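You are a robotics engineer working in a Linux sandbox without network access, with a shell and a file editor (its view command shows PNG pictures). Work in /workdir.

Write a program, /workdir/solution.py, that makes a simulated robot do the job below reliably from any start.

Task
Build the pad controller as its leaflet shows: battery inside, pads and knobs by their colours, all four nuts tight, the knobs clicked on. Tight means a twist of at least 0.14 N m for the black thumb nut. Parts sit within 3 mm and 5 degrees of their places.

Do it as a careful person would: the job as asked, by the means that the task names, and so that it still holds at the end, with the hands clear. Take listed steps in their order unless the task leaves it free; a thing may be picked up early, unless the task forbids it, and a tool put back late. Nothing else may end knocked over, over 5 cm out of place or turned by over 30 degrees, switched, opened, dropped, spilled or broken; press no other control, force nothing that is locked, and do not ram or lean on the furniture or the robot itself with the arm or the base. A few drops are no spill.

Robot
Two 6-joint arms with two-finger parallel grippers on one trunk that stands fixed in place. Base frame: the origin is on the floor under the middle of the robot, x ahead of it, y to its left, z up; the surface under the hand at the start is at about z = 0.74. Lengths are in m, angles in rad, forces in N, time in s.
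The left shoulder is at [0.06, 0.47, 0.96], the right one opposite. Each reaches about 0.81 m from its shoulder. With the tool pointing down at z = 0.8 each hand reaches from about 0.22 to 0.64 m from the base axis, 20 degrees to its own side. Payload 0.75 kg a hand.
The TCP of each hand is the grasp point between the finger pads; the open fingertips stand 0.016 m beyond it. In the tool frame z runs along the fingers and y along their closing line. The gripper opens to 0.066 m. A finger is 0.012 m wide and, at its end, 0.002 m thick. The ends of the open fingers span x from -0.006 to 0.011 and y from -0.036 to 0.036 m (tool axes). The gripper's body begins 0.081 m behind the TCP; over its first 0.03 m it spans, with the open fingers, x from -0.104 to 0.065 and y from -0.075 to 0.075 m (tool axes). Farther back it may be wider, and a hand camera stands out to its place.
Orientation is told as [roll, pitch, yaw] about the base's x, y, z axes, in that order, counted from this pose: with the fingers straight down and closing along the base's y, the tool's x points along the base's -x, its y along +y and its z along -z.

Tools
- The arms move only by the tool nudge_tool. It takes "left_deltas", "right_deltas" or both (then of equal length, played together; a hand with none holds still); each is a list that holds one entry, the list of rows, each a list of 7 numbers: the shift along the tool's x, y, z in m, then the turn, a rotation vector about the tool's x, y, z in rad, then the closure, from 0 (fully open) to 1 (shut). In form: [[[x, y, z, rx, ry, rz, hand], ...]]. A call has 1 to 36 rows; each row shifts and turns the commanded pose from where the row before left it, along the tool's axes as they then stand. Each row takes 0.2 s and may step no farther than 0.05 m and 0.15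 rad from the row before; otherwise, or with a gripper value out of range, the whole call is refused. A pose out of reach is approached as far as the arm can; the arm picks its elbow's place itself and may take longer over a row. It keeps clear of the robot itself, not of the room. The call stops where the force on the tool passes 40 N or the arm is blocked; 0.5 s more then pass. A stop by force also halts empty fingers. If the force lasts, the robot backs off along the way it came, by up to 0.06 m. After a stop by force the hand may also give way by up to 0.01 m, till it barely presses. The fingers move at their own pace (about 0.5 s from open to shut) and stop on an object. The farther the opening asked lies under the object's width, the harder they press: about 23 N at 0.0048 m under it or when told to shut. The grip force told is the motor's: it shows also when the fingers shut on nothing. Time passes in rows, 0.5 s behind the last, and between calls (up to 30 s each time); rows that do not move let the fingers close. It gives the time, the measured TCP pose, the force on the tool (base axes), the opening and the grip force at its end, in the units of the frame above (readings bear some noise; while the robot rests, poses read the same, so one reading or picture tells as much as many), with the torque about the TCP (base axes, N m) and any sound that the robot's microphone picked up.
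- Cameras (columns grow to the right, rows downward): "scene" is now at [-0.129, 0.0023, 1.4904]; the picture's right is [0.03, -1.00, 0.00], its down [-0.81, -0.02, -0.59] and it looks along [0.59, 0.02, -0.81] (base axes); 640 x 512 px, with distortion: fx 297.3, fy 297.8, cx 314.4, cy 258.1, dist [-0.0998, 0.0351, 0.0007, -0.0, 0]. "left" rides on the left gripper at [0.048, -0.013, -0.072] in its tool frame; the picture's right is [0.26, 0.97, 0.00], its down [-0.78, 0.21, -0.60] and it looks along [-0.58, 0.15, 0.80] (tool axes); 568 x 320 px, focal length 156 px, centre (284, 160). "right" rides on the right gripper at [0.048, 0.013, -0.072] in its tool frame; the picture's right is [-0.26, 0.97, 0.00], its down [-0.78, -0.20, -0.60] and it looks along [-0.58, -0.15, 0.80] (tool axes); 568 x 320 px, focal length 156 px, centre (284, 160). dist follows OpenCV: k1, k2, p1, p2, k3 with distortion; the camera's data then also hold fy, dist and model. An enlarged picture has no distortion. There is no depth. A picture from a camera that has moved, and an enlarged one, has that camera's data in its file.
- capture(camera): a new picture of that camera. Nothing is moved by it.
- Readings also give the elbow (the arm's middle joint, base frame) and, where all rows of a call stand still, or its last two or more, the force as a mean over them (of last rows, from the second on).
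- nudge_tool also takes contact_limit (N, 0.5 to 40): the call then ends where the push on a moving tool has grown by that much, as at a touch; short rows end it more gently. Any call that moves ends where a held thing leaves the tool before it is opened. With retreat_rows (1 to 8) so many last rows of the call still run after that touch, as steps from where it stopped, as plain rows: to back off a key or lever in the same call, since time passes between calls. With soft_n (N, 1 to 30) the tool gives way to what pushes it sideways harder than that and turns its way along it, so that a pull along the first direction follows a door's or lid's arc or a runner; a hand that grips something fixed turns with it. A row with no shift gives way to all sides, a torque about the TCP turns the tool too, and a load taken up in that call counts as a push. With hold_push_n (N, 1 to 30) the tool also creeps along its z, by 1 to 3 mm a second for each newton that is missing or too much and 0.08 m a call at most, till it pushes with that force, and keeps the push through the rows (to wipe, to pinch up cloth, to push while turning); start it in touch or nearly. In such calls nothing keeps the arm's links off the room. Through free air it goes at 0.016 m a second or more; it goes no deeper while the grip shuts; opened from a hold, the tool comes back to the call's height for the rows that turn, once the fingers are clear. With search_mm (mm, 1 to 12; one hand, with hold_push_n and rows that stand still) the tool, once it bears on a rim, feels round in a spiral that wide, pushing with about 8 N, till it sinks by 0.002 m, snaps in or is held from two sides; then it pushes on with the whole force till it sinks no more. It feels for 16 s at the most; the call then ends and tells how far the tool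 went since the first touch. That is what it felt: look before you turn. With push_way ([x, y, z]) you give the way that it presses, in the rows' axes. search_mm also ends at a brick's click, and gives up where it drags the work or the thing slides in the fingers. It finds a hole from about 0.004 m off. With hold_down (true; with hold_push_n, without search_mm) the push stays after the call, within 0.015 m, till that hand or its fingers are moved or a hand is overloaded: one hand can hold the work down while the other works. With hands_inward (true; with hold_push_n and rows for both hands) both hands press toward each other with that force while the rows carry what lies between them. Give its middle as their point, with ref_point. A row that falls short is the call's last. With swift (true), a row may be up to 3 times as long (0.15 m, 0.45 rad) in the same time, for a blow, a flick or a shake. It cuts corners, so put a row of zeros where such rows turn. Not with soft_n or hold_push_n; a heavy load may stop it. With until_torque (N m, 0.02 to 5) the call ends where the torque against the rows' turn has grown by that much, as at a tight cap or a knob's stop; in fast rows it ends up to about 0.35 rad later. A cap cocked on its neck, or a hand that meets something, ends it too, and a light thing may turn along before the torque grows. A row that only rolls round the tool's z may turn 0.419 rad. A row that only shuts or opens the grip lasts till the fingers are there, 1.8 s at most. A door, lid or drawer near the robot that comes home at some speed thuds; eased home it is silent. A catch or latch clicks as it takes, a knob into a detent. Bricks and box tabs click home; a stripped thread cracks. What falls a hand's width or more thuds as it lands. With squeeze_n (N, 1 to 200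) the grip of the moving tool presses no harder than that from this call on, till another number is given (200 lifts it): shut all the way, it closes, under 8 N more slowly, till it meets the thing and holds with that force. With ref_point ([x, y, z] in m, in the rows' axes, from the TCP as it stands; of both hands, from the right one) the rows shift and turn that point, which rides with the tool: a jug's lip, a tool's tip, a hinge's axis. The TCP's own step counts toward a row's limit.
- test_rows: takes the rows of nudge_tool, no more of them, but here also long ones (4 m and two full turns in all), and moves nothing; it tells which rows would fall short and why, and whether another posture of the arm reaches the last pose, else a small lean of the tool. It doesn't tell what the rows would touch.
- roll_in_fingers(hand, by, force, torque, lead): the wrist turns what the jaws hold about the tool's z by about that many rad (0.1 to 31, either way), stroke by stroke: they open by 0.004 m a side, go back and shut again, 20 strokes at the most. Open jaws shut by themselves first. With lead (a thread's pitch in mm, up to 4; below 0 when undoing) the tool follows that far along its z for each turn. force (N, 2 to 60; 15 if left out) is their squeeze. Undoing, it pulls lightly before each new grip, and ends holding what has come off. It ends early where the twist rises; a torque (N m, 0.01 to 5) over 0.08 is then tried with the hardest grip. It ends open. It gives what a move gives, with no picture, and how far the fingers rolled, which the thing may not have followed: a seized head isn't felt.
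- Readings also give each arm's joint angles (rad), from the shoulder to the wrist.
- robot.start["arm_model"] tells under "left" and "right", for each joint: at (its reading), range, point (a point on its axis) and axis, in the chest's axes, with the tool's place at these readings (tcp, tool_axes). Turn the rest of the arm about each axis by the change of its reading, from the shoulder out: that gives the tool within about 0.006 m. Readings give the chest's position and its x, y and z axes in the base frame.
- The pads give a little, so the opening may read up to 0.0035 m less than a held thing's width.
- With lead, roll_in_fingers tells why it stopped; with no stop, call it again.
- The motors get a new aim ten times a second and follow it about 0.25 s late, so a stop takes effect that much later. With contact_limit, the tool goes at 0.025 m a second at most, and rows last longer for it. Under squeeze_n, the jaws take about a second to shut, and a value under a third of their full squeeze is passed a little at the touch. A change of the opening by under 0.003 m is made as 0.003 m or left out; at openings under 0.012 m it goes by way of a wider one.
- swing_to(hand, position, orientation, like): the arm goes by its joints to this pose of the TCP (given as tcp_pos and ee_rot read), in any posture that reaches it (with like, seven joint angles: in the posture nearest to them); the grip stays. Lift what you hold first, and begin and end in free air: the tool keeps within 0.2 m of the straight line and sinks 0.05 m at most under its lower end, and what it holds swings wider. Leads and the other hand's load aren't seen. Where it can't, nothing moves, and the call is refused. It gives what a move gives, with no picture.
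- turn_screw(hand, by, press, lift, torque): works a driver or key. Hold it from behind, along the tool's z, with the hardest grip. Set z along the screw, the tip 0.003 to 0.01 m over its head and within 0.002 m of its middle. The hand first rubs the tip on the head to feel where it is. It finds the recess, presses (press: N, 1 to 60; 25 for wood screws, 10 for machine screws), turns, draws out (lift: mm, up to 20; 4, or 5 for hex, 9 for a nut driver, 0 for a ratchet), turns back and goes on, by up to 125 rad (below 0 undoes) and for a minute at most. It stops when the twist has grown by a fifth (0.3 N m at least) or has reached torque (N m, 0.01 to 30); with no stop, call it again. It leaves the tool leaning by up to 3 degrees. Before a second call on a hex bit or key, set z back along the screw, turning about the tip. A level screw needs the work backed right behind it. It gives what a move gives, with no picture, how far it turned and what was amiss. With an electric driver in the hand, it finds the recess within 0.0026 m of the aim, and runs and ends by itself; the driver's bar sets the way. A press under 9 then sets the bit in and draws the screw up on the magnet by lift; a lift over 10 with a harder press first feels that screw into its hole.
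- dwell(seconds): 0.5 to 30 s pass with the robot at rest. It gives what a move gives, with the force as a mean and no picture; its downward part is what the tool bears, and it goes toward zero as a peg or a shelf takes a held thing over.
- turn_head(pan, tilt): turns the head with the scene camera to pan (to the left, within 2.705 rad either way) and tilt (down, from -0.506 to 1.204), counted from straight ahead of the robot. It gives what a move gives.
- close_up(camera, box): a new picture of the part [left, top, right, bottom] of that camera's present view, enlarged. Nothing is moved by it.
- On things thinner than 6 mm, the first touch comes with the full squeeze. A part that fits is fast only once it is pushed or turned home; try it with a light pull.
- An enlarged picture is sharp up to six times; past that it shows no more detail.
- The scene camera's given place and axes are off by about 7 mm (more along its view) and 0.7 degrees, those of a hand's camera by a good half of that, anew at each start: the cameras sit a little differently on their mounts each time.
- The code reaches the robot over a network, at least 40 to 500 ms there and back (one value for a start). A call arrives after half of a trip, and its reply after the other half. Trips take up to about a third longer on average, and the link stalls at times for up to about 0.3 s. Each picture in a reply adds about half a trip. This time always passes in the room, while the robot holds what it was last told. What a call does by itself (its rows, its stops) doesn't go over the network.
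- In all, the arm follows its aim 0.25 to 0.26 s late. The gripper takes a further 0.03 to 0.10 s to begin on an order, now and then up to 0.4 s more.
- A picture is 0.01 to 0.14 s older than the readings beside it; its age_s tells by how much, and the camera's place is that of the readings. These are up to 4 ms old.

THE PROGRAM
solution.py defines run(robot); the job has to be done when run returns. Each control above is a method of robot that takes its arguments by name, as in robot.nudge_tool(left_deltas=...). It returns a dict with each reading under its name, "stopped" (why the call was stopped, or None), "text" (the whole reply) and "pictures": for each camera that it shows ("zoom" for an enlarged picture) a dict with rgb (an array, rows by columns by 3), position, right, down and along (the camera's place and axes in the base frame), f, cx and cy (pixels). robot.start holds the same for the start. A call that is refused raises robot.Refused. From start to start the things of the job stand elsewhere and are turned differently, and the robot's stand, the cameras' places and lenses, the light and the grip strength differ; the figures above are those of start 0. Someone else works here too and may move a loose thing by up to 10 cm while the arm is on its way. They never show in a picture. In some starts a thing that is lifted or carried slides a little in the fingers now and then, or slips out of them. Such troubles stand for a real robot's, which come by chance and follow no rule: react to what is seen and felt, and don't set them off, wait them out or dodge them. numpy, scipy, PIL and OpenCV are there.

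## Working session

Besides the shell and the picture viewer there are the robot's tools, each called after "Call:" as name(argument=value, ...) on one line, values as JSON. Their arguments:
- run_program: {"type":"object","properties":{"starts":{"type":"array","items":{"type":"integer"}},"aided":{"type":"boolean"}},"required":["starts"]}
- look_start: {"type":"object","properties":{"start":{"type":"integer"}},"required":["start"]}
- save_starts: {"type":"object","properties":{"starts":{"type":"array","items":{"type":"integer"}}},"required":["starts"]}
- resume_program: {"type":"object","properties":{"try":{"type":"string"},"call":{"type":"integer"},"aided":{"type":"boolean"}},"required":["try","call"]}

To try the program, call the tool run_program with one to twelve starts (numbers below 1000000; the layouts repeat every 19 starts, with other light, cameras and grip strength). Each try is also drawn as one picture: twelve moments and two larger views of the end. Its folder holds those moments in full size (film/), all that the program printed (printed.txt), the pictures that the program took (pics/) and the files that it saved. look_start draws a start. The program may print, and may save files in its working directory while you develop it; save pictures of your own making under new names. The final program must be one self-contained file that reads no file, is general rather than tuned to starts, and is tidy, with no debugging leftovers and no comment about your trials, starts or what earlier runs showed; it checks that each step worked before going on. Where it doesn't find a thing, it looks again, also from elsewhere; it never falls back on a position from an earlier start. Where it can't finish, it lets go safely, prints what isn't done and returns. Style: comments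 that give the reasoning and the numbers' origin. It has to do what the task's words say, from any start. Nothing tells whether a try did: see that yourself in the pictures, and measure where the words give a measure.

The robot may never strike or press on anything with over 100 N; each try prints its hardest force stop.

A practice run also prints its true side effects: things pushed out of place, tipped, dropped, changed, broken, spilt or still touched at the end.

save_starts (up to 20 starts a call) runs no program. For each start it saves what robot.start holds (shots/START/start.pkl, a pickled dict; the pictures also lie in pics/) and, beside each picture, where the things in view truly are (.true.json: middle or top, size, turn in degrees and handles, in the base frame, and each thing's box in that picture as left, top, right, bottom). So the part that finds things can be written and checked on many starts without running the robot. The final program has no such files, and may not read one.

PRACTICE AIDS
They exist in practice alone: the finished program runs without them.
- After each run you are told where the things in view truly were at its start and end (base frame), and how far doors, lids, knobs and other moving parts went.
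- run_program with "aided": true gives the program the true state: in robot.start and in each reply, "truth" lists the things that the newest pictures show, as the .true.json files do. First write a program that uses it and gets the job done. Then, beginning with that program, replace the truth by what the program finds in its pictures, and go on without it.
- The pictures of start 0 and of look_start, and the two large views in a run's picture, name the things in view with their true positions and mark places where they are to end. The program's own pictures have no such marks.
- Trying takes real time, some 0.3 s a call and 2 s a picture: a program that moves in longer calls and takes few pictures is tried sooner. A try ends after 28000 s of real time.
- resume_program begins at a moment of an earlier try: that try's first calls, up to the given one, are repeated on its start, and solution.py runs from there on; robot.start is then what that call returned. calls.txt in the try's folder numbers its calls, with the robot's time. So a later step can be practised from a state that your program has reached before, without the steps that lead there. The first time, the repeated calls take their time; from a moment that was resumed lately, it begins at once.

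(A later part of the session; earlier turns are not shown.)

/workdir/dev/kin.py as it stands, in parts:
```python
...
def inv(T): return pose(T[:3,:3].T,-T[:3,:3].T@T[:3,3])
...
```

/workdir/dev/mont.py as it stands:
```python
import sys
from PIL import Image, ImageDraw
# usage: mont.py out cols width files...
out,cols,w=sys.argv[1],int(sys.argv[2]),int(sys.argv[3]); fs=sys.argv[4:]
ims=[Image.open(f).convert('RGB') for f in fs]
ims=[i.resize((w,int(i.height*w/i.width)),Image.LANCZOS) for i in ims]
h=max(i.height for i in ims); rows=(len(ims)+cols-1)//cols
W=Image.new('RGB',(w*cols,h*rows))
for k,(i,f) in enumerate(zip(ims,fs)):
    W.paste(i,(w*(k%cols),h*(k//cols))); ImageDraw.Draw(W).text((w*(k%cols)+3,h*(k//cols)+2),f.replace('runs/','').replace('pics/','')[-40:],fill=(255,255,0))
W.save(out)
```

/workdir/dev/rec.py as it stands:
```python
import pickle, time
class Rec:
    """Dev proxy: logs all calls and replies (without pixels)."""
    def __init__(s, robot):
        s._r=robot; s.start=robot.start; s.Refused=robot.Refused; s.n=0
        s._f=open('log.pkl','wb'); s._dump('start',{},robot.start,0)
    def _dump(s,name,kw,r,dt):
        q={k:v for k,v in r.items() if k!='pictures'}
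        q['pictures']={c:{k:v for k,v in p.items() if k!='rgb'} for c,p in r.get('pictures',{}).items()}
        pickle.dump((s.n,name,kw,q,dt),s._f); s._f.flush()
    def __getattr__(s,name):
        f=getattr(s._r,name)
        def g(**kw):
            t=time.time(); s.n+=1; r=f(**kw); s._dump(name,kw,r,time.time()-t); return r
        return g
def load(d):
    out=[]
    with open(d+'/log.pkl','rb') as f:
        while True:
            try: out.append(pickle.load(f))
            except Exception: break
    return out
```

```bash
cd /workdir
python3 dev/mont.py /tmp/a.png 3 600 $(ls runs/007_start0/pics/*zoom.png)
```

```text
(no output)
```

View /tmp/a.png

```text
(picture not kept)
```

```bash
cd /workdir; df -h . | tail -1; mkdir -p dev/src
cat > dev/src/10_geometry.py <<'E'
import itertools

import cv2
import numpy as np

MM = 1e-3
DEG = np.pi / 180
UP = np.array([0.0, 0.0, 1.0])
TABLE = 0.74  # height of the bench, from the task


# ---------------------------------------------------------------------------------------------
# Poses. A pose is a 4 x 4 matrix; a twist is (shift, rotation vector) in the pose's own axes.
# ---------------------------------------------------------------------------------------------

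def pose(rotation=None, at=(0, 0, 0)):
    result = np.eye(4)
    if rotation is not None:
        result[:3, :3] = rotation
    result[:3, 3] = at
    return result


def rot(vector):
    return cv2.Rodrigues(np.array(vector, float))[0]


def rot_x(a):
    c, s = np.cos(a), np.sin(a)
    return np.array([[1, 0, 0], [0, c, -s], [0, s, c]])


def rot_y(a):
    c, s = np.cos(a), np.sin(a)
    return np.array([[c, 0, s], [0, 1, 0], [-s, 0, c]])


def rot_z(a):
    c, s = np.cos(a), np.sin(a)
    return np.array([[c, -s, 0], [s, c, 0], [0, 0, 1]])


def rotvec(r):
    axis = np.array([r[2, 1] - r[1, 2], r[0, 2] - r[2, 0], r[1, 0] - r[0, 1]]) / 2
    sine, cosine = norm(axis), (np.trace(r) - 1) / 2
    if sine < 1e-6:
        return axis if cosine > 0 else cv2.Rodrigues(np.array(r))[0].ravel()
    return axis * np.arctan2(sine, cosine) / sine


def inverse(p):
    return pose(p[:3, :3].T, -p[:3, :3].T @ p[:3, 3])


def moved(p, twist):
    return p @ pose(rot(twist[3:6]), twist[:3])


def twist_between(a, b):
    step = inverse(a) @ b
    return np.concatenate([step[:3, 3], rotvec(step[:3, :3])])


def adjoint(p):
    """Carries a twist from the axes of p to the axes that p is given in."""
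    result = np.zeros((6, 6))
    result[:3, :3] = result[3:, 3:] = p[:3, :3]
    result[:3, 3:] = cross(p[:3, 3], p[:3, :3].T).T
    return result


def apply(p, points):
    return np.asarray(points) @ p[:3, :3].T + p[:3, 3]


def raised(p, height):
    return pose(at=(0, 0, height)) @ p


def upright(x, y, z, yaw=0.0):
    return pose(rot_z(yaw), (x, y, z))


def yaw_of(p):
    return np.arctan2(p[1, 0] - p[0, 1], p[0, 0] + p[1, 1])


def tilt_of(p):
    return np.arccos(np.clip(p[2, 2], -1, 1))


def wrap(angle, period=2 * np.pi):
    return (angle + period / 2) % period - period / 2


def norm(v):
    v = np.asarray(v)
    return np.sqrt((v * v).sum(-1))


def unit(v):
    return v / (norm(v)[..., None] + 1e-12)


def dot(a, b):
    return np.einsum('...i,...i->...', a, b)


def cross(a, b):
    i, j = [1, 2, 0], [2, 0, 1]
    return a[..., i] * b[..., j] - a[..., j] * b[..., i]


def spread(shift, turn):
    """Covariance of a twist from its standard deviations in mm and degrees."""
    return np.diag(np.concatenate([np.broadcast_to(shift, 3) * MM,
                                   np.broadcast_to(turn, 3) * DEG]) ** 2)
E
cat > dev/src/20_shapes.py <<'E'


# ---------------------------------------------------------------------------------------------
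# Shapes: convex solids that hide things, and sample points on the edges that a camera can see.
# ---------------------------------------------------------------------------------------------

# Typical pixel values in the scene camera. Only hue and the sign of a contrast are relied on.
COLOURS = dict(red=(165, 40, 40), yellow=(195, 155, 20), green=(40, 125, 55), blue=(35, 75, 165),
               navy=(45, 50, 130), gold=(175, 135, 50), orange=(190, 90, 35), purple=(95, 50, 140),
               resist=(35, 90, 50), white=(190, 192, 195), black=(24, 25, 28), grey=(80, 84, 90),
               steel=(85, 86, 88))
TONE_AXES = np.array([[1 / 3, 1 / 3, 1 / 3], [0.707, -0.707, 0], [0.408, 0.408, -0.816]], np.float32)
SHARP, SMOOTH, PRINTED = 0, 1, 2  # a smooth edge (a cylinder's side) shows only as a silhouette


def tone(rgb):
    """Log brightness and two log colour ratios: exposure and shade change only the first."""
    return np.log(np.asarray(rgb, np.float32) + 10) @ TONE_AXES.T


def rectangle(width, depth, x=0.0, y=0.0):
    return np.array([[-1, -1], [1, -1], [1, 1], [-1, 1]]) * [width / 2, depth / 2] + [x, y]


def circle(diameter, x=0.0, y=0.0):
    angles = np.linspace(0, 2 * np.pi, 48 if diameter > 10 else 24, endpoint=False)
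    return np.stack([np.cos(angles), np.sin(angles)], 1) * diameter / 2 + [x, y]


def level(outline, z):
    return np.column_stack([outline, np.full(len(outline), float(z))])


class Shape:
    """Built in mm from anticlockwise outlines; kept in m."""

    def __init__(self, spacing):
        self.spacing = spacing
        self.edges = np.zeros((0, 21))
        self.planes = np.zeros((0, 10, 4))
        self.balls = np.zeros((0, 4))

    def edge(self, a, b, face, other_face, colour, kind=SHARP, beyond='grey', rounding=0.0, crease=0.5):
        """`crease` is the weight the edge has while both of its faces are in view."""
        count = max(1, int(round(norm(b - a) / self.spacing)))
        points = a + (np.arange(count)[:, None] + 0.5) / count * (b - a)
        rest = np.concatenate([unit(b - a), face, other_face, tone(COLOURS[colour]),
                               tone(COLOURS[beyond]), [kind, rounding * MM, crease]])
        self.edges = np.vstack([self.edges, np.hstack([points * MM, np.tile(rest, (count, 1))])])

    def prism(self, outline, z0, z1, colour=None, top=None, rounding=0.0, show='top side foot', crease=0.5):
        """A prism, or with `top` a frustum. Without a colour it only hides what lies behind it."""
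        low, high = level(outline, z0), level(outline if top is None else top, z1)
        sides = unit(cross(np.roll(low, -1, 0) - low, high - low))
        few = np.arange(8) * len(low) // 8
        planes = np.vstack([np.column_stack([sides, dot(sides, low) * MM])[few],
                            [0, 0, 1, z1 * MM], [0, 0, -1, -z0 * MM]])
        corners = np.vstack([low, high]) * MM
        middle = corners.mean(0)
        self.planes = np.concatenate([self.planes, planes[None]])
        self.balls = np.vstack([self.balls, [*middle, norm(corners - middle).max()]])
        if colour is None:
            return self
        # A rounded solid is a smaller sharp one, grown again when it is projected.
        before = np.roll(sides, 1, 0)
        inset = rounding * (sides + before) / (1 + dot(sides, before))[:, None]
        low, high = low - inset + rounding * UP, high - inset - rounding * UP
        style = dict(rounding=rounding, crease=crease)
        for i in range(len(low)):
            j = (i + 1) % len(low)
            if 'top' in show:
                self.edge(high[i], high[j], UP, sides[i], colour, **style)
            if 'foot' in show:
                self.edge(low[i], low[j], -UP, sides[i], colour, **style)
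            if 'side' in show:
                self.edge(low[i], high[i], before[i], sides[i], colour,
                          SMOOTH if len(low) > 8 else SHARP, **style)
        return self

    def hole(self, outline, z0, z1, colour):
        for z, face in ((z1, UP), (z0, -UP)):
            ring = level(outline, z)
            for a, b in zip(ring, np.roll(ring, -1, 0)):
                self.edge(a, b, face, unit(cross(UP, b - a)), colour)
        return self

    def printed(self, ring, face, colour, ground):
        for a, b in zip(ring, np.roll(ring, -1, 0)):
            self.edge(a, b, face, unit(cross(b - a, face)), colour, PRINTED, ground)
        return self

    def hides(self, points, eye, margin=0.0):
        """Which points (in the shape's axes) the solids, grown by `margin`, hide from the eye."""
        rays = eye - points
        way = unit(rays)
        to_ball = eye - self.balls[:, :3]
        miss = dot(to_ball, to_ball) - (way @ to_ball.T) ** 2
        i, j = np.nonzero(miss < (self.balls[:, 3] + 2 * abs(margin)) ** 2)
        normals = self.planes[j, :, :3]
        room = self.planes[j, :, 3] + margin - dot(normals, points[i, None])
        rate = dot(normals, rays[i, None]) + 1e-15
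        when = room / rate
        enter = np.where(rate < 0, when, 0).max(1, initial=0)
        leave = np.where(rate > 0, when, 1).min(1, initial=1)
        hidden = np.zeros(len(points), bool)
        hidden[i[enter < leave]] = True
        return hidden
E
cat > dev/src/40_fit.py <<'E'


# ---------------------------------------------------------------------------------------------
# Finding a shape's pose in a picture by laying its edges on the picture's edges.
# ---------------------------------------------------------------------------------------------

class View:
    """An enlarged picture, which is a plain pinhole picture."""

    def __init__(self, picture):
        self.rgb = np.asarray(picture['rgb'], np.float32)
        self.f = picture['f']
        self.centre = np.array([picture['cx'], picture['cy']]) - 0.5  # to pixel indices
        self.size = np.array(self.rgb.shape[1::-1])

    def project(self, points):
        return self.f * points[..., :2] / np.maximum(points[..., 2:], 1e-3) + self.centre

    def rays(self, pixels):
        flat = (np.asarray(pixels, float) - self.centre) / self.f
        return np.concatenate([flat, np.ones_like(flat[..., :1])], -1)

    def contains(self, pixels, border=3):
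        return ((pixels > border) & (pixels < self.size - 1 - border)).all(-1)

    def sample(self, pixels, image=None):
        return cv2.remap(self.rgb if image is None else image, pixels.astype(np.float32), None,
                         cv2.INTER_LINEAR, borderMode=cv2.BORDER_REPLICATE)


class Outline:
    """The edge samples of a shape that a view should show, at most `most` of them.

    Poses are in the camera's axes; `covers` lists (shape, pose, margin) of things in the way.
    """

    def __init__(self, view, shape, at, covers=(), most=400):
        eye = inverse(at)[:3, 3]
        e = shape.edges
        sight = unit(eye - e[:, :3])
        front, other = dot(e[:, 6:9], sight), dot(e[:, 9:12], sight)
        printed = e[:, 18] == PRINTED
        rim = np.where(printed, front > 0.15, (front > 0) != (other > 0))
        fold = (e[:, 18] == SHARP) & (front > 0.1) & (other > 0.1) & (e[:, 20] > 0)
        keep = (rim | fold) & view.contains(view.project(apply(at, e[:, :3])))
        e, sight, rim, printed = e[keep], sight[keep], rim[keep], printed[keep]
        bulge = unit(e[:, 9:12] + e[:, 6:9] * ~printed[:, None])
        outward = unit(cross(e[:, 3:6], sight))
        outward *= np.where(dot(outward, bulge) < 0, -1, 1)[:, None]
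        points = e[:, :3] + e[:, 19:20] * np.where(rim[:, None], outward, bulge)
        # An edge seen nearly end-on has no direction in the picture.
        seen = ~shape.hides(points, eye, -0.25 * MM) & (np.abs(dot(e[:, 3:6], sight)) < 0.97)
        for cover, cover_at, margin in covers:
            to_cover = inverse(cover_at)
            seen[seen] = ~cover.hides(apply(to_cover @ at, points[seen]), to_cover[:3, 3], margin)
        pick = np.flatnonzero(seen)
        self.length = len(pick) * shape.spacing * MM
        if len(pick) > most:
            pick = pick[np.linspace(0, len(pick) - 1, most).astype(int)]
        e, rim, points, outward = e[pick], rim[pick], points[pick], outward[pick]
        self.count = len(pick)
        spots = apply(at, points)
        self.pixels = view.project(spots)
        self.normals = unit((outward @ at[:3, :3].T)[:, :2])
        slope = (at[None, :2, :3] - (spots[:, :2] / spots[:, 2:])[:, :, None] * at[2, :3])
        slope *= (view.f / spots[:, 2])[:, None, None]
        self.flow = np.concatenate([slope, cross(points[:, None], slope)], 2)  # pixels per twist
        self.scale = view.f / np.median(spots[:, 2]) if self.count else 1.0  # pixels per metre
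        self.weights = np.where(rim, 1.0, e[:, 20])
        step = ((e[:, 12:15] - e[:, 15:18]) * [0.6, 1, 1]) * rim[:, None]
        self.signed = norm(step) > 0.3
        self.step = unit(step).astype(np.float32)
        self.tinted = (norm(e[:, 13:15]) > 0.3) & (e[:, 18] != PRINTED)
        self.hue = unit(e[:, 13:15]).astype(np.float32)

    def rate(self, inside, outside, which=slice(None)):
        """0 to 1: how well two tones pass for the two sides of each edge sample."""
        step = (inside - outside) * np.float32([0.6, 1, 1])
        size = dot(step, step)
        agree = np.clip(1.5 * dot(step, self.step[which]) / np.sqrt(size + 1e-6), 0, 1)
        # 0.05 in tone is about twice the grain of the cameras.
        score = size / (size + 0.05 ** 2) * np.where(self.signed[which], 0.25 + 0.75 * agree, 0.8)
        tint = inside[..., 1:]
        hued = np.clip(5 * (dot(tint, self.hue[which]) / np.sqrt(dot(tint, tint) + 0.02) - 0.65), 0.1, 1)
        return score * np.where(self.tinted[which], hued, 1)

    def rate_shifts(self, view, twists, step):
        """The mean rating after each of many small twists, judged at a grain of `step` pixels."""
        shifts = (twists @ self.flow.reshape(-1, 6).T).reshape(len(twists), -1, 2).astype(np.float32)
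        shrink = max(1.0, step / 2)
        small = cv2.resize(view.rgb, None, fx=1 / shrink, fy=1 / shrink, interpolation=cv2.INTER_AREA)
        tones = tone(cv2.GaussianBlur(small, (0, 0), 0.6))
        sides = [view.sample((self.pixels + side * step * self.normals + 0.5) / shrink - 0.5 + shifts / shrink,
                             tones) for side in (-0.7, 0.7)]
        contrast = norm(sides[0] - sides[1])
        return (self.rate(*sides) * contrast / (contrast + 0.25)) @ self.weights / self.weights.sum()

    def candidates(self, view, reach):
        """The picture's edges within `reach` pixels across each sample: (sample, offset, rating)."""
        steps = np.arange(-reach - 2, reach + 3)
        line = self.pixels[:, None] + steps[None, :, None] * self.normals[:, None]
        along = self.normals[:, None, ::-1] * [1, -1]
        profile = sum(view.sample(line + k * along) for k in (-1.5, 0, 1.5)) / 3
        rise = norm(profile[:, 2:] - profile[:, :-2])
        before, here, after = rise[:, :-2], rise[:, 1:-1], rise[:, 2:]
        i, k = np.nonzero((here >= before) & (here > after) & (here > 2.5))
        before, here, after = before[i, k], here[i, k], after[i, k]
        offsets = steps[k + 2] + 0.5 * (before - after) / (before - 2 * here + after)
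        return i, offsets, self.rate(tone(profile[i, k]), tone(profile[i, k + 4]), i)


class Fit:
    """A pose with the information (inverse covariance) that the picture gave about it."""

    def __init__(self, at, information=np.zeros((6, 6)), support=0.0, length=0.0):
        self.at = at
        self.information = information
        self.support = support  # the share of the expected edges that were found
        self.length = length  # how much edge was in view


def search(view, shape, at, covariance, covers, budget):
    """Try a grid of poses over 2.5 standard deviations; give the best and the grid's step in pixels."""
    outline = Outline(view, shape, at, covers, 110)
    if outline.count < 8:
        return at, 0.0
    root = np.linalg.cholesky(covariance + 1e-14 * np.eye(6))
    flow = outline.flow.reshape(-1, 6) @ root
    variances, axes = np.linalg.eigh(flow.T @ flow / outline.count)
    pixels = np.sqrt(np.maximum(variances, 1e-9))
    step = 2.0
    while np.prod(2 * np.round(2.5 * pixels / step) + 1) > 2 * budget:
        step *= 1.12
    ranges = [np.arange(-n, n + 1) * step / p for n, p in zip(np.round(2.5 * pixels / step), pixels)]
    grid = np.stack(np.meshgrid(*ranges), -1).reshape(-1, 6)
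    grid = grid[np.argsort(norm(grid))[:budget]]
    if len(grid) == 1:
        return at, step
    twists = grid @ axes.T @ root.T
    scores = outline.rate_shifts(view, twists, step) * (1 - 0.012 * dot(grid, grid))
    return moved(at, twists[np.argmax(scores)]), step


def fit(view, shape, guess, covariance, covers=(), budget=1500):
    """The shape's pose in the camera's axes, near a guess that has the given covariance."""
    at, step = search(view, shape, guess, covariance, covers, budget)
    prior = np.linalg.inv(covariance + 1e-14 * np.eye(6))
    width = max(step, 2.0)
    for attempt in range(7):
        outline = Outline(view, shape, at, covers)
        if outline.count < 8:
            return Fit(guess)
        i, offsets, ratings = outline.candidates(view, int(1.5 * width + 2))
        slope = np.einsum('ni,nij->nj', outline.normals, outline.flow)[i]
        pull = prior @ twist_between(at, guess)
        twist = np.zeros(6)
        # Each sample shares its vote among the edges near it, within a narrowing window.
        for sigma in np.geomspace(width, max(0.6, width / 3), 5):
            miss = offsets - slope @ twist
            votes = ratings ** 2 * np.exp(-0.5 * (miss / sigma) ** 2)
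            shares = votes / (np.bincount(i, votes, outline.count)[i] + 0.15) * outline.weights[i]
            information = slope.T @ (slope * shares[:, None]) / sigma ** 2
            twist = np.linalg.solve(information + prior, slope.T @ (shares * offsets) / sigma ** 2 + pull)
        at = moved(at, twist)
        if width < 2 and np.abs(slope @ twist).max(initial=0) < 0.5:
            break
        width = max(1.2, width / 2)
    found = np.zeros(outline.count)
    close = np.abs(offsets - slope @ twist) < max(1.2, 0.3 * MM * outline.scale)
    np.maximum.at(found, i[close], np.minimum(1, 1.5 * ratings[close]))
    return Fit(at, information, found @ outline.weights / outline.weights.sum(), outline.length)
E
cat > dev/build.py <<'E'
import glob,sys
src=''.join(open(f).read() for f in sorted(glob.glob('/workdir/dev/src/*.py')))
open('/workdir/dev/sol.py','w').write(src)
if len(sys.argv)>1: open('/workdir/solution.py','w').write(src)
E
cat > dev/pm.py <<'E'
# parametric models for measuring
from sol import *
D=dict(bt=2.,sw=18.,swh=3.,swt=13.,swz=6.,gold=29.6,pot=12.,poth=5.,sh=6.,sht=3.6,shz=19.,shc=1.5,bh=7.4,bw=190.,bd=134.,
 pt=2.,win=29.,ph=7.4,kh=8.4,pw=200.,pd=144.,
 wall=3.,wh=35.,fl=3.,post=14.,posth=25.,stud=6.,stz=51.,stc=1.5,stt=3.6,st0=36.,bayl=50.,bayw=28.,bayh=12.,bayt=3.,baygap=24.,bayx=0.,bayy=0.,strw=120.,str0=14.,str1=20.,gx0=-24.,gx1=-12.,gw=24.,cw=200.,cd=144.,
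 pad=26.,padh=15.,padr=1.5,batl=48.,batw=26.,bath=17.,batr=2.,batg=-13.,bat0=-22.,nut=21.,nuth=15.,nutf=4.,nutfd=14.,nuthole=6.6,nutr=.3,kn=15.,knh=17.,knt=14.,kns=9.,knr=.5)
PADS=[(x,y) for y in (2,-42) for x in (-54,-18,18,54)]; POTS=[(x,45) for x in (-58,-29,0,29,58)]; STUDS=[(x,y) for x in(-86,86) for y in (-58,58)]
class N:
    def __init__(s,d): s.__dict__.update(d)
def board(d):
    d=N(d); s=Shape(2.5); t=d.bt
    s.prism(rectangle(d.bw,d.bd),0,t,'resist',crease=0.2)
    for x,y in STUDS: s.hole(circle(d.bh,x,y),0,t,'resist')
    for x,y in PADS:
        s.printed(level(rectangle(d.gold,d.gold,x,y),t),UP,'white','resist')
        s.prism(rectangle(d.sw,d.sw,x,y),t,t+d.swh,'grey',crease=.3)
        s.prism(rectangle(d.sw,d.sw,x,y),t+d.swh,t+d.swz,'grey',top=rectangle(d.swt,d.swt,x,y),show='top',crease=.3)
    for x,y in POTS:
        s.prism(rectangle(d.pot,d.pot,x,y),t,t+d.poth,'steel',show='top')
        s.prism(circle(d.sh,x,y),t+d.poth,t+d.shz-d.shc,'steel',show='side top',crease=0)
        s.prism(circle(d.sh,x,y),t+d.shz-d.shc,t+d.shz,'steel',top=circle(d.sht,x,y),show='top')
    return s
def plate(d):
    d=N(d); s=Shape(2.5); t=d.pt
    s.prism(rectangle(d.pw,d.pd),0,t,'white'); s.planes=s.planes[:0]; s.balls=s.balls[:0]
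    for x,y in STUDS: s.hole(circle(d.ph,x,y),0,t,'white')
    for x,y in POTS: s.hole(circle(d.kh,x,y),0,t,'white')
    for x,y in PADS: s.hole(rectangle(d.win,d.win,x,y),0,t,'white')
    return s
def case(d):
    d=N(d); s=Shape(2.5)
    s.prism(rectangle(d.cw,d.cd),0,d.wh,'black',crease=.2); s.planes=s.planes[:0]; s.balls=s.balls[:0]
    w=d.wall
    for k in(-1,1):
        s.prism(rectangle(d.cw,w,0,k*(d.cd-w)/2),0,d.wh); s.prism(rectangle(w,d.cd,k*(d.cw-w)/2,0),0,d.wh)
    s.spacing=1.2
    for x,y in STUDS:
        s.prism(circle(d.post,x,y),0,d.posth)
        s.prism(circle(d.stud,x,y),d.st0,d.stz-d.stc,'steel',show='side top foot',crease=0)
        s.prism(circle(d.stud,x,y),d.stz-d.stc,d.stz,'steel',top=circle(d.stt,x,y),show='top')
    for k in (-1,1):
        s.prism(rectangle(d.bayt,d.bayw+2*d.bayt,d.bayx+k*(d.bayl+d.bayt)/2,d.bayy),d.fl,d.bayh,'grey',show='top',crease=1)
        l=(d.bayl-d.baygap)/2
        for m in (-1,1): s.prism(rectangle(l,d.bayt,d.bayx+k*(d.baygap+l)/2,d.bayy+m*(d.bayw+d.bayt)/2),d.fl,d.bayh,'grey',show='top',crease=1)
    s.printed(level(rectangle(d.gx1-d.gx0,d.gw,(d.gx0+d.gx1)/2,d.bayy),d.fl),UP,'gold','black')
    r=rectangle(d.strw,d.str1-d.str0,0,(d.str0+d.str1)/2)
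    s.printed(np.column_stack([r[:,0],np.full(4,-72.1),r[:,1]]),np.array([0,-1.,0]),'orange','black')
    return s
def pad(d,c='red'):
    d=N(d); return Shape(1.).prism(rectangle(d.pad,d.pad),0,d.padh,c,rounding=d.padr,crease=.2)
def battery(d):
    d=N(d); s=Shape(1.2)
    s.prism(rectangle(d.batl/2-d.batg,d.batw,(d.batl/2+d.batg)/2),0,d.bath,'navy',rounding=d.batr,crease=.2)
    s.prism(rectangle(d.batg-d.bat0,d.batw,(d.bat0+d.batg)/2),0,d.bath,'gold',rounding=d.batr,crease=.2)
    return s
def nut(d):
    d=N(d); s=Shape(1.)
    s.prism(circle(d.nut),d.nutf,d.nuth,'black',rounding=d.nutr,crease=.8).prism(circle(d.nutfd),0,d.nutf,'black',show='foot side')
    s.printed(level(circle(d.nuthole),d.nuth),UP,'black','grey'); return s
def knob(d,c='orange'):
    d=N(d); s=Shape(1.)
    return s.prism(circle(d.kn),0,d.kns,c,rounding=d.knr,crease=.2).prism(circle(d.knt),d.kns-1,d.knh,c,rounding=d.knr,show='top side')
E
cat > dev/tools.py <<'E'
import sys,glob,json,os
os.environ['OPENBLAS_NUM_THREADS']='1'
sys.path.insert(0,'/workdir/dev')
from sol import *
from rec import load
np.set_printoptions(precision=2,suppress=True,linewidth=200)
def campose(p): 
    U,_,V=np.linalg.svd(np.array([p['right'],p['down'],p['along']]).T); return pose(U@V,p['position'])
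def pics(d):
    """list of (call no, name, kw, reply, picture dict with file)"""
    L=load(d); fs=sorted([f for f in glob.glob(d+'/pics/*.png') if not os.path.basename(f).startswith('000')],key=lambda f:int(os.path.basename(f).split('_')[0]))
    out=[]; last=L[0][3]
    for n,name,kw,r,dt in L[1:]:
        if 'left_joint angles' in r: last=r
        if name in('capture','close_up'):
            p=dict(list(r['pictures'].values())[0]); p['file']=fs[len(out)]; out.append((n,name,kw,{**last,**r},p))
    return out
def view(p): return View({**p,'rgb':cv2.imread(p['file'])[...,::-1]})
def draw(v,items,S=2,im=None,col=(0,0,255)):
    if im is None: im=cv2.resize(np.uint8((v.rgb[...,::-1]/255)**.7*255),None,fx=S,fy=S,interpolation=cv2.INTER_CUBIC)
    for sh,at,cov in items:
        o=Outline(v,sh,at,cov,2000)
        for p in o.pixels: cv2.circle(im,tuple(int(x) for x in np.round(((p+.5)*S-.5)*16)),12,col,-1,cv2.LINE_AA,4)
    return im
def sheet(ims,cols,f='/tmp/a.png',w=None):
    if w: ims=[cv2.resize(i,(w,int(i.shape[0]*w/i.shape[1])),interpolation=cv2.INTER_AREA) for i in ims]
    h=max(i.shape[0] for i in ims); w=max(i.shape[1] for i in ims)
    W=np.zeros((h*((len(ims)+cols-1)//cols),w*cols,3),'u1')
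    for k,i in enumerate(ims): W[h*(k//cols):h*(k//cols)+i.shape[0],w*(k%cols):w*(k%cols)+i.shape[1]]=i
    cv2.imwrite(f,W)
E
python3 dev/build.py; cat > /tmp/t.py <<'E'
import sys; sys.path.insert(0,'/workdir/dev')
from tools import *
import pm,time,pickle
S={k:getattr(pm,k)(pm.D) for k in('case','board','plate')}
ims=[];out={}
for s in (19,20,21,22,23,24,26,30,32,34):
    d=f'runs/006_start{s}'; P=pics(d); tr={t['name'].split()[-1]:t for t in load(d)[0][3]['truth']}
    for k,(n,name,kw,r,p) in zip(('case','board','plate'),P[5:8]):
        v=view(p); C=campose(p); t=tr[k]
        W=upright(*t['centre'][:2],t['centre'][2]-t['size'][2]/2 if k!='case' else .74,t['yaw']*DEG)
        t0=time.time()
        F=fit(v,S[k],inverse(C)@W,spread(12,(6,6,1.5) if k=='board' else 1),budget=4000)
        F=fit(v,S[k],F.at,spread(3,1))
        out[s,k]=(p,F.at,W)
        print(s,k,round(F.support,2),twist_between(W,C@F.at)/np.r_[[MM]*3,[DEG]*3],round(time.time()-t0,2),end=' | ')
        if s in(19,): ims.append(draw(v,[(S[k],F.at,())])[150:900,100:1200])
    a,b=out[s,'case'],out[s,'plate']; print(np.round((norm(a[1][:3,3]-b[1][:3,3])-norm(a[2][:3,3]-b[2][:3,3]))*1e3,1))
pickle.dump(out,open('/tmp/scene_fits.pkl','wb'))
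sheet(ims[:2],2,w=950)
E
python3 /tmp/t.py
```

```text
/dev/vda        252G  1.6G   80G   2% /
19 case 0.75 [-8.32  6.91 -5.9  -0.8  -0.36  0.56] 0.15 | 19 board 0.92 [ 7.5   4.63 -8.08  0.97 -1.35  0.38] 0.1 | 19 plate 0.89 [-8.67  7.9  -4.43 -0.41 -0.4   0.19] 0.08 | 0.0
20 case 0.72 [-12.61  -9.48  -4.34  -2.15   0.69  -0.07] 0.1 | 20 board 0.84 [  8.74 -13.37  -0.37   0.68   1.45  -0.68] 0.1 | 20 plate 0.87 [-14.41  -5.12  -8.6   -0.02   0.67  -0.33] 0.08 | 0.4
21 case 0.68 [  8.87 -11.07   7.39  -1.14  -0.59   0.46] 0.1 | 21 board 0.88 [ -1.94 -12.27   8.02  -0.64   5.8    0.04] 0.1 | 21 plate 0.95 [-6.79 10.38  7.8   0.8   0.39  0.27] 0.08 | -0.7
22 case 0.63 [  8.07   1.67 -15.14  -1.03  -0.23  -1.05] 0.11 | 22 board 0.94 [  8.86  -1.2  -15.86  -2.05  -2.21  -0.66] 0.07 | 22 plate 0.99 [  8.39  -4.69 -14.05  -0.53  -0.1   -0.58] 0.08 | 0.4
23 case 0.74 [ 0.6   1.22  5.64 -0.38  0.27  0.02] 0.1 | 23 board 0.91 [-1.65 -2.7   5.38 -8.17  4.2   0.35] 0.09 | 23 plate 0.91 [0.61 1.09 3.13 0.31 0.19 0.39] 0.08 | -0.2
24 case 0.79 [  6.26 -10.43  -1.84  -1.71  -0.81  -0.25] 0.1 | 24 board 0.73 [-6.23  5.63  2.75  5.13 -2.14  0.19] 0.1 | 24 plate 0.89 [-5.85  6.48 -1.46  0.22  0.6   0.14] 0.09 | 1.9
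26 case 0.77 [  2.86 -10.35 -12.41  -1.77  -0.39   0.48] 0.11 | 26 board 0.87 [  5.63   2.54  -8.35 -11.12   0.9    0.41] 0.1 | 26 plate 0.84 [ -1.82   9.96 -11.78  -0.12   0.24  -0.17] 0.08 | 0.3
30 case 0.68 [ 29.1   -0.18 -25.27  -0.22  -0.87  -0.49] 0.11 | 30 board 0.95 [-1.63  6.14 -0.    8.84 -0.68  0.1 ] 0.08 | 30 plate 0.95 [-3.34  5.24 -0.8  -0.27  0.16 -0.  ] 0.09 | 5.8
32 case 0.78 [ -6.81  -3.62 -16.86  -0.19   0.21  -0.01] 0.1 | 32 board 0.83 [  0.6    5.81 -20.57  -9.7    0.79   0.43] 0.1 | 32 plate 0.96 [  7.24   1.82 -13.8   -0.27  -0.38  -0.1 ] 0.08 | 0.6
34 case 0.69 [  6.47 -11.76  -1.27  -0.3    0.86  -0.04] 0.11 | 34 board 0.94 [ -8.68 -11.36  -2.9    0.23   0.59  -0.8 ] 0.09 | 34 plate 0.83 [13.63  1.18 -0.32 -0.36 -0.53 -0.12] 0.08 | 0.8
```

View /tmp/a.png

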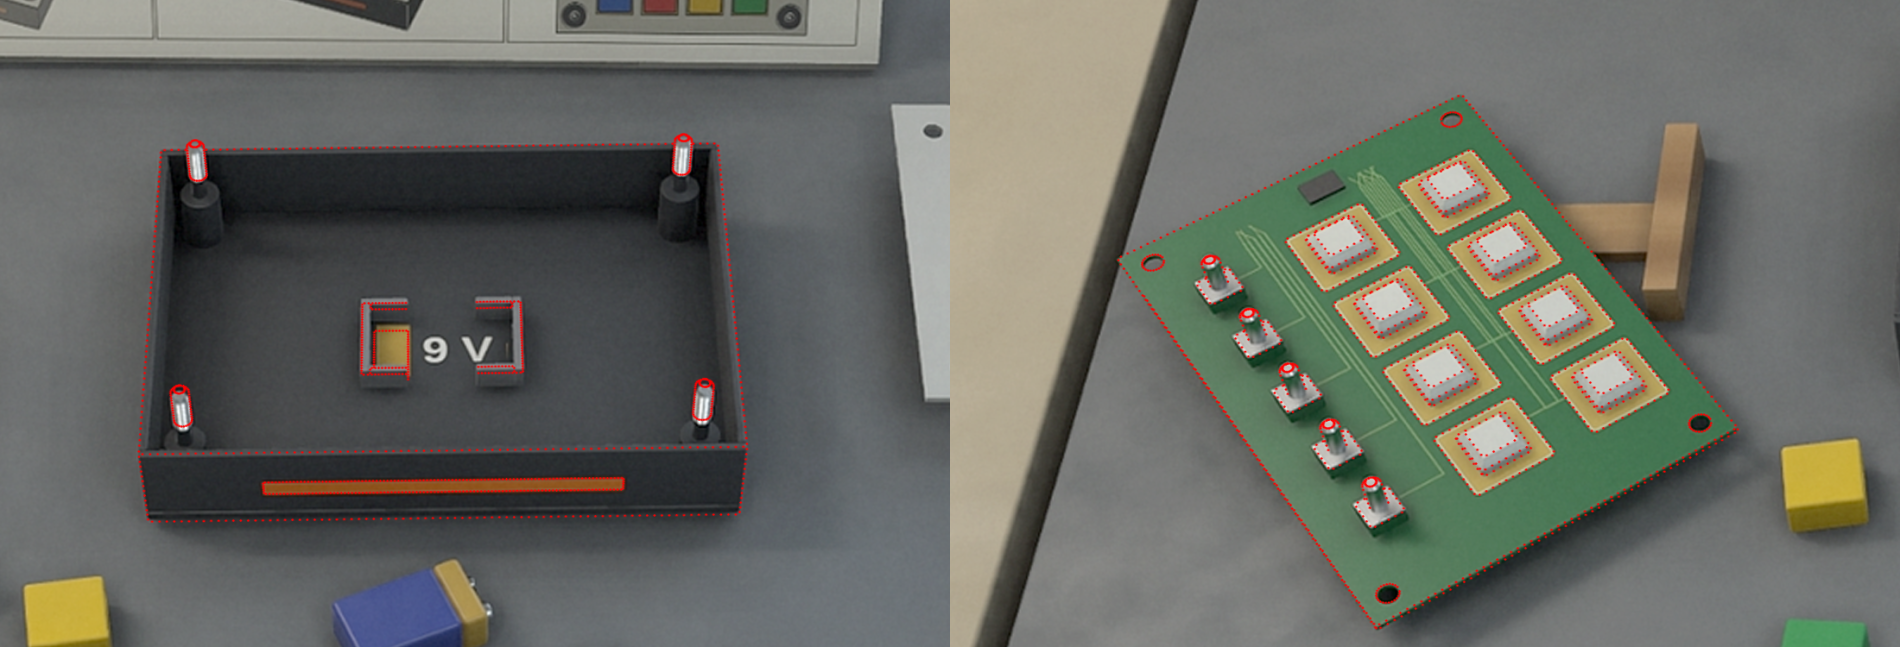

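```bash
cd /workdir; cat >> dev/pm.py <<'E'
D.update(fx0=-6.,fx1=6.,fy1=2.,fbx0=-6.,fbx1=20.,fby1=18.,fy0=0.,fby0=0.,fz=16.)
def fingers(d,gap):
    d=N(d); s=Shape(.8)
    for k in(-1,1):
        def r(x0,x1,y0,y1): return rectangle(x1-x0,y1-y0,(x0+x1)/2,k*(gap/2+(y0+y1)/2))
        s.prism(r(d.fbx0,d.fbx1,d.fby0,d.fby1),-24,d.fz,'black',top=r(d.fx0,d.fx1,d.fy0,d.fy1),show='top side',crease=0)
    return s
E
cat >> dev/tools.py <<'E'
def tool(r,h):
    a=r[h+'_ee_rot']; return pose(rot_z(a[2])@rot_y(a[1])@rot_x(a[0])@np.diag([-1.,1,-1]),r[h+'_tcp_pos'])
U6=np.r_[[MM]*3,[DEG]*3]
E
cat > /tmp/t.py <<'E'
import sys; sys.path.insert(0,'/workdir/dev')
from tools import *
import pm
ims=[]
for s,ks in ((19,(18,20,21)),(34,(19,34,36))):
    P=pics(f'runs/006_start{s}')
    for k in ks:
        n,name,kw,r,p=P[k]; h=kw['camera']
        M=inverse(tool(r,h))@campose(p); print(h,M[:3,3]*1e3,r[h+'_finger_gap'])
        ims.append(draw(view(p),[(pm.fingers(pm.D,r[h+'_finger_gap']*1e3),inverse(M),())],S=1))
sheet(ims,3)
E
python3 /tmp/t.py
```

```text
left [ 48.38 -12.96 -72.2 ] 0.046
left [ 48.12 -13.02 -72.35] 0.0129
left [ 48.56 -13.23 -72.15] 0.0657
left [ 48.05 -12.87 -72.13] 0.0261
right [ 48.52  12.63 -73.06] 0.0461
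right [ 48.57  12.75 -72.91] 0.013
```

View /tmp/a.png

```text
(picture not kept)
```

```bash
cd /workdir; cat >> dev/tools.py <<'E'
def bundle(groups,names,D,widths=(4,3,2,1.5,1,1,.8),pri=2.0):
    """groups: list of dict(at, guess, cov, views=[(view, builder(D), covers)]); refines D[names] and at."""
    for w in widths:
        H=np.eye(len(names))/pri**2; g=np.zeros(len(names)); back=[]; cache={}
        for G in groups:
            A=[];B=[];r=[];W=[]
            for v,b,cov in G['views']:
                if b not in cache: cache[b]=[b(D)]+[b({**D,n:D[n]+1e-3}) for n in names]
                S=cache[b]; o=Outline(v,S[0],G['at'],cov,1500)
                if o.count<8: continue
                J=[]
                for s in S[1:]:
                    o2=Outline(v,s,G['at'],cov,1500)
                    j=dot(o2.pixels-o.pixels,o.normals)/1e-3 if o2.count==o.count else np.zeros(o.count)
                    J.append(np.where(abs(j)<100,j,0))
                i,off,rat=o.candidates(v,int(2*w+2))
                vo=rat**2*np.exp(-.5*(off/w)**2); sh=vo/(np.bincount(i,vo,o.count)[i]+.15)*o.weights[i]
                A.append(np.einsum('ni,nij->nj',o.normals,o.flow)[i]);B.append(np.array(J).T[i]);r.append(off);W.append(sh/w**2)
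            if not A: back.append(None); continue
            A,B,r,W=map(np.concatenate,(A,B,r,W)); P=np.linalg.inv(G['cov'])
            Haa=A.T@(A*W[:,None])+P; Hab=A.T@(B*W[:,None]); ga=A.T@(W*r)+P@twist_between(G['at'],G['guess'])
            H+=B.T@(B*W[:,None])-Hab.T@np.linalg.solve(Haa,Hab); g+=B.T@(W*r)-Hab.T@np.linalg.solve(Haa,ga); back.append((Haa,Hab,ga))
        d=np.linalg.solve(H,g)
        for n,x in zip(names,d): D[n]+=x
        for G,b in zip(groups,back):
            if b: G['at']=moved(G['at'],np.linalg.solve(b[0],b[2]-b[1]@d))
    print({n:(round(float(D[n]),2),round(float(s),2)) for n,s in zip(names,np.sqrt(np.diag(np.linalg.inv(H))))})
E
cat > /tmp/t.py <<'E'
import sys; sys.path.insert(0,'/workdir/dev')
from tools import *
import pm,pickle
D=pm.D; D.update(fbx1=14,fby1=17,fy0=1,fby0=1,fy1=2)
G=[]
Bs={}
for s in (19,20,21,22,23,24,26,30,32,34):
    P=pics(f'runs/006_start{s}')
    for h in('left','right'):
        Q=[x for x in P if x[2]['camera']==h and x[2]['box'][0]==204]
        if not Q: continue
        V=[]
        for n,name,kw,r,p in Q:
            gap=round(r[h+'_finger_gap']*1e3,1)
            V.append((view(p),Bs.setdefault(gap,lambda D,gap=gap:pm.fingers(D,gap)),()))
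        M=inverse(campose(p))@tool(r,h)
        G.append(dict(s=s,h=h,guess=M,at=M,cov=spread(3,.3)*.1,views=V))
for it in range(2):
    for g in G:
        Fs=[fit(v,b(D),g['guess'],spread(3.5,.4),budget=3000) for v,b,_ in g['views']]
        g['at']=max(Fs[:2],key=lambda F:F.support).at
    bundle(G,['fx0','fy0','fy1','fbx0','fbx1','fby0','fby1'],D,widths=(6,4,3,2,1.5,1,1))
ims=[]
for g in G:
    Fs=[fit(v,b(D),g['at'],spread(1,.1)) for v,b,_ in g['views']]
    print(g['s'],g['h'],twist_between(g['guess'],g['at'])/U6,[round(float(F.support),2) for F in Fs])
print(np.mean([twist_between(g['guess'],g['at'])/U6 for g in G],0))
for g in (G[0],G[-1]):
    for v,b,_ in g['views'][1:]: ims.append(draw(v,[(b(D),g['at'],())],S=1))
sheet(ims,3)
pickle.dump({(g['s'],g['h']):(g['guess'],g['at']) for g in G},open('/tmp/mounts.pkl','wb'))
E
python3 /tmp/t.py
```

```text
{'fx0': (-3.96, 0.02), 'fy0': (-0.08, 0.01), 'fy1': (1.66, 0.03), 'fbx0': (-18.49, 0.08), 'fbx1': (13.85, 0.03), 'fby0': (3.91, 0.02), 'fby1': (19.55, 0.06)}
{'fx0': (-3.95, 0.02), 'fy0': (-0.08, 0.01), 'fy1': (1.66, 0.03), 'fbx0': (-18.49, 0.08), 'fbx1': (13.85, 0.03), 'fby0': (3.91, 0.02), 'fby1': (19.54, 0.06)}
19 left [ 2.63 -1.61 -6.37 -0.37 -0.4   0.38] [0.93, 0.89, 0.89, 1.0]
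19 right [ 4.53  2.7  -2.23  0.02  0.49 -0.18] [0.99, 0.99, 0.95, 0.94]
20 left [7.42 0.14 1.27 0.05 0.07 0.22] [0.92, 0.94, 0.92, 0.95]
20 right [ 3.43 -0.68 -0.63  0.24  0.17 -0.34] [0.99, 0.99, 0.94, 1.0]
21 left [5.17 0.32 2.13 0.07 0.17 0.14] [1.0, 0.97, 0.95, 0.94]
21 right [ 3.08  1.36  1.12  0.07  0.   -0.04] [0.91, 0.93, 0.94, 0.97]
22 left [ 3.44 -1.79 -0.61  0.09  0.13 -0.05] [0.92, 0.99, 0.98, 0.9]
22 right [-1.38 -0.57  5.64 -0.23  0.13 -0.02] [0.99, 0.98, 0.88, 0.99]
23 right [ 6.14 -2.29 -5.36  0.17  0.11 -0.03] [1.0, 0.98, 0.93, 1.0]
24 left [ 0.78  2.41  2.54 -0.08 -0.3  -0.12] [0.98, 0.99, 0.99, 0.99]
24 right [ 7.37  5.93 -3.59  0.34 -0.29 -0.5 ] [0.96, 0.95, 0.96, 0.99]
26 left [10.03 -0.47 -4.68  0.01 -0.16  0.09] [0.96, 0.94, 0.95, 1.0]
26 right [-1.26  0.46 -2.    0.04  0.03 -0.21] [0.92, 0.9, 0.89, 0.9]
30 left [ 5.83 -1.96 -4.56  0.05  0.03 -0.18] [0.93, 0.96, 0.95, 0.99]
30 right [-1.11  2.15  3.43  0.29  0.04 -0.2 ] [0.98, 0.95, 0.9, 1.0]
32 right [ 5.68 -3.17  0.54  0.34 -0.1  -0.06] [0.93, 0.9, 0.97, 0.96]
34 left [ 5.64 -0.73  2.15 -0.08  0.22 -0.01] [0.99, 0.96, 0.99, 0.99]
34 right [ 3.73  2.51  0.01 -0.32 -0.35 -0.06] [0.92, 0.95, 0.95, 0.89]
[ 3.95  0.26 -0.62  0.04 -0.   -0.07]
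```

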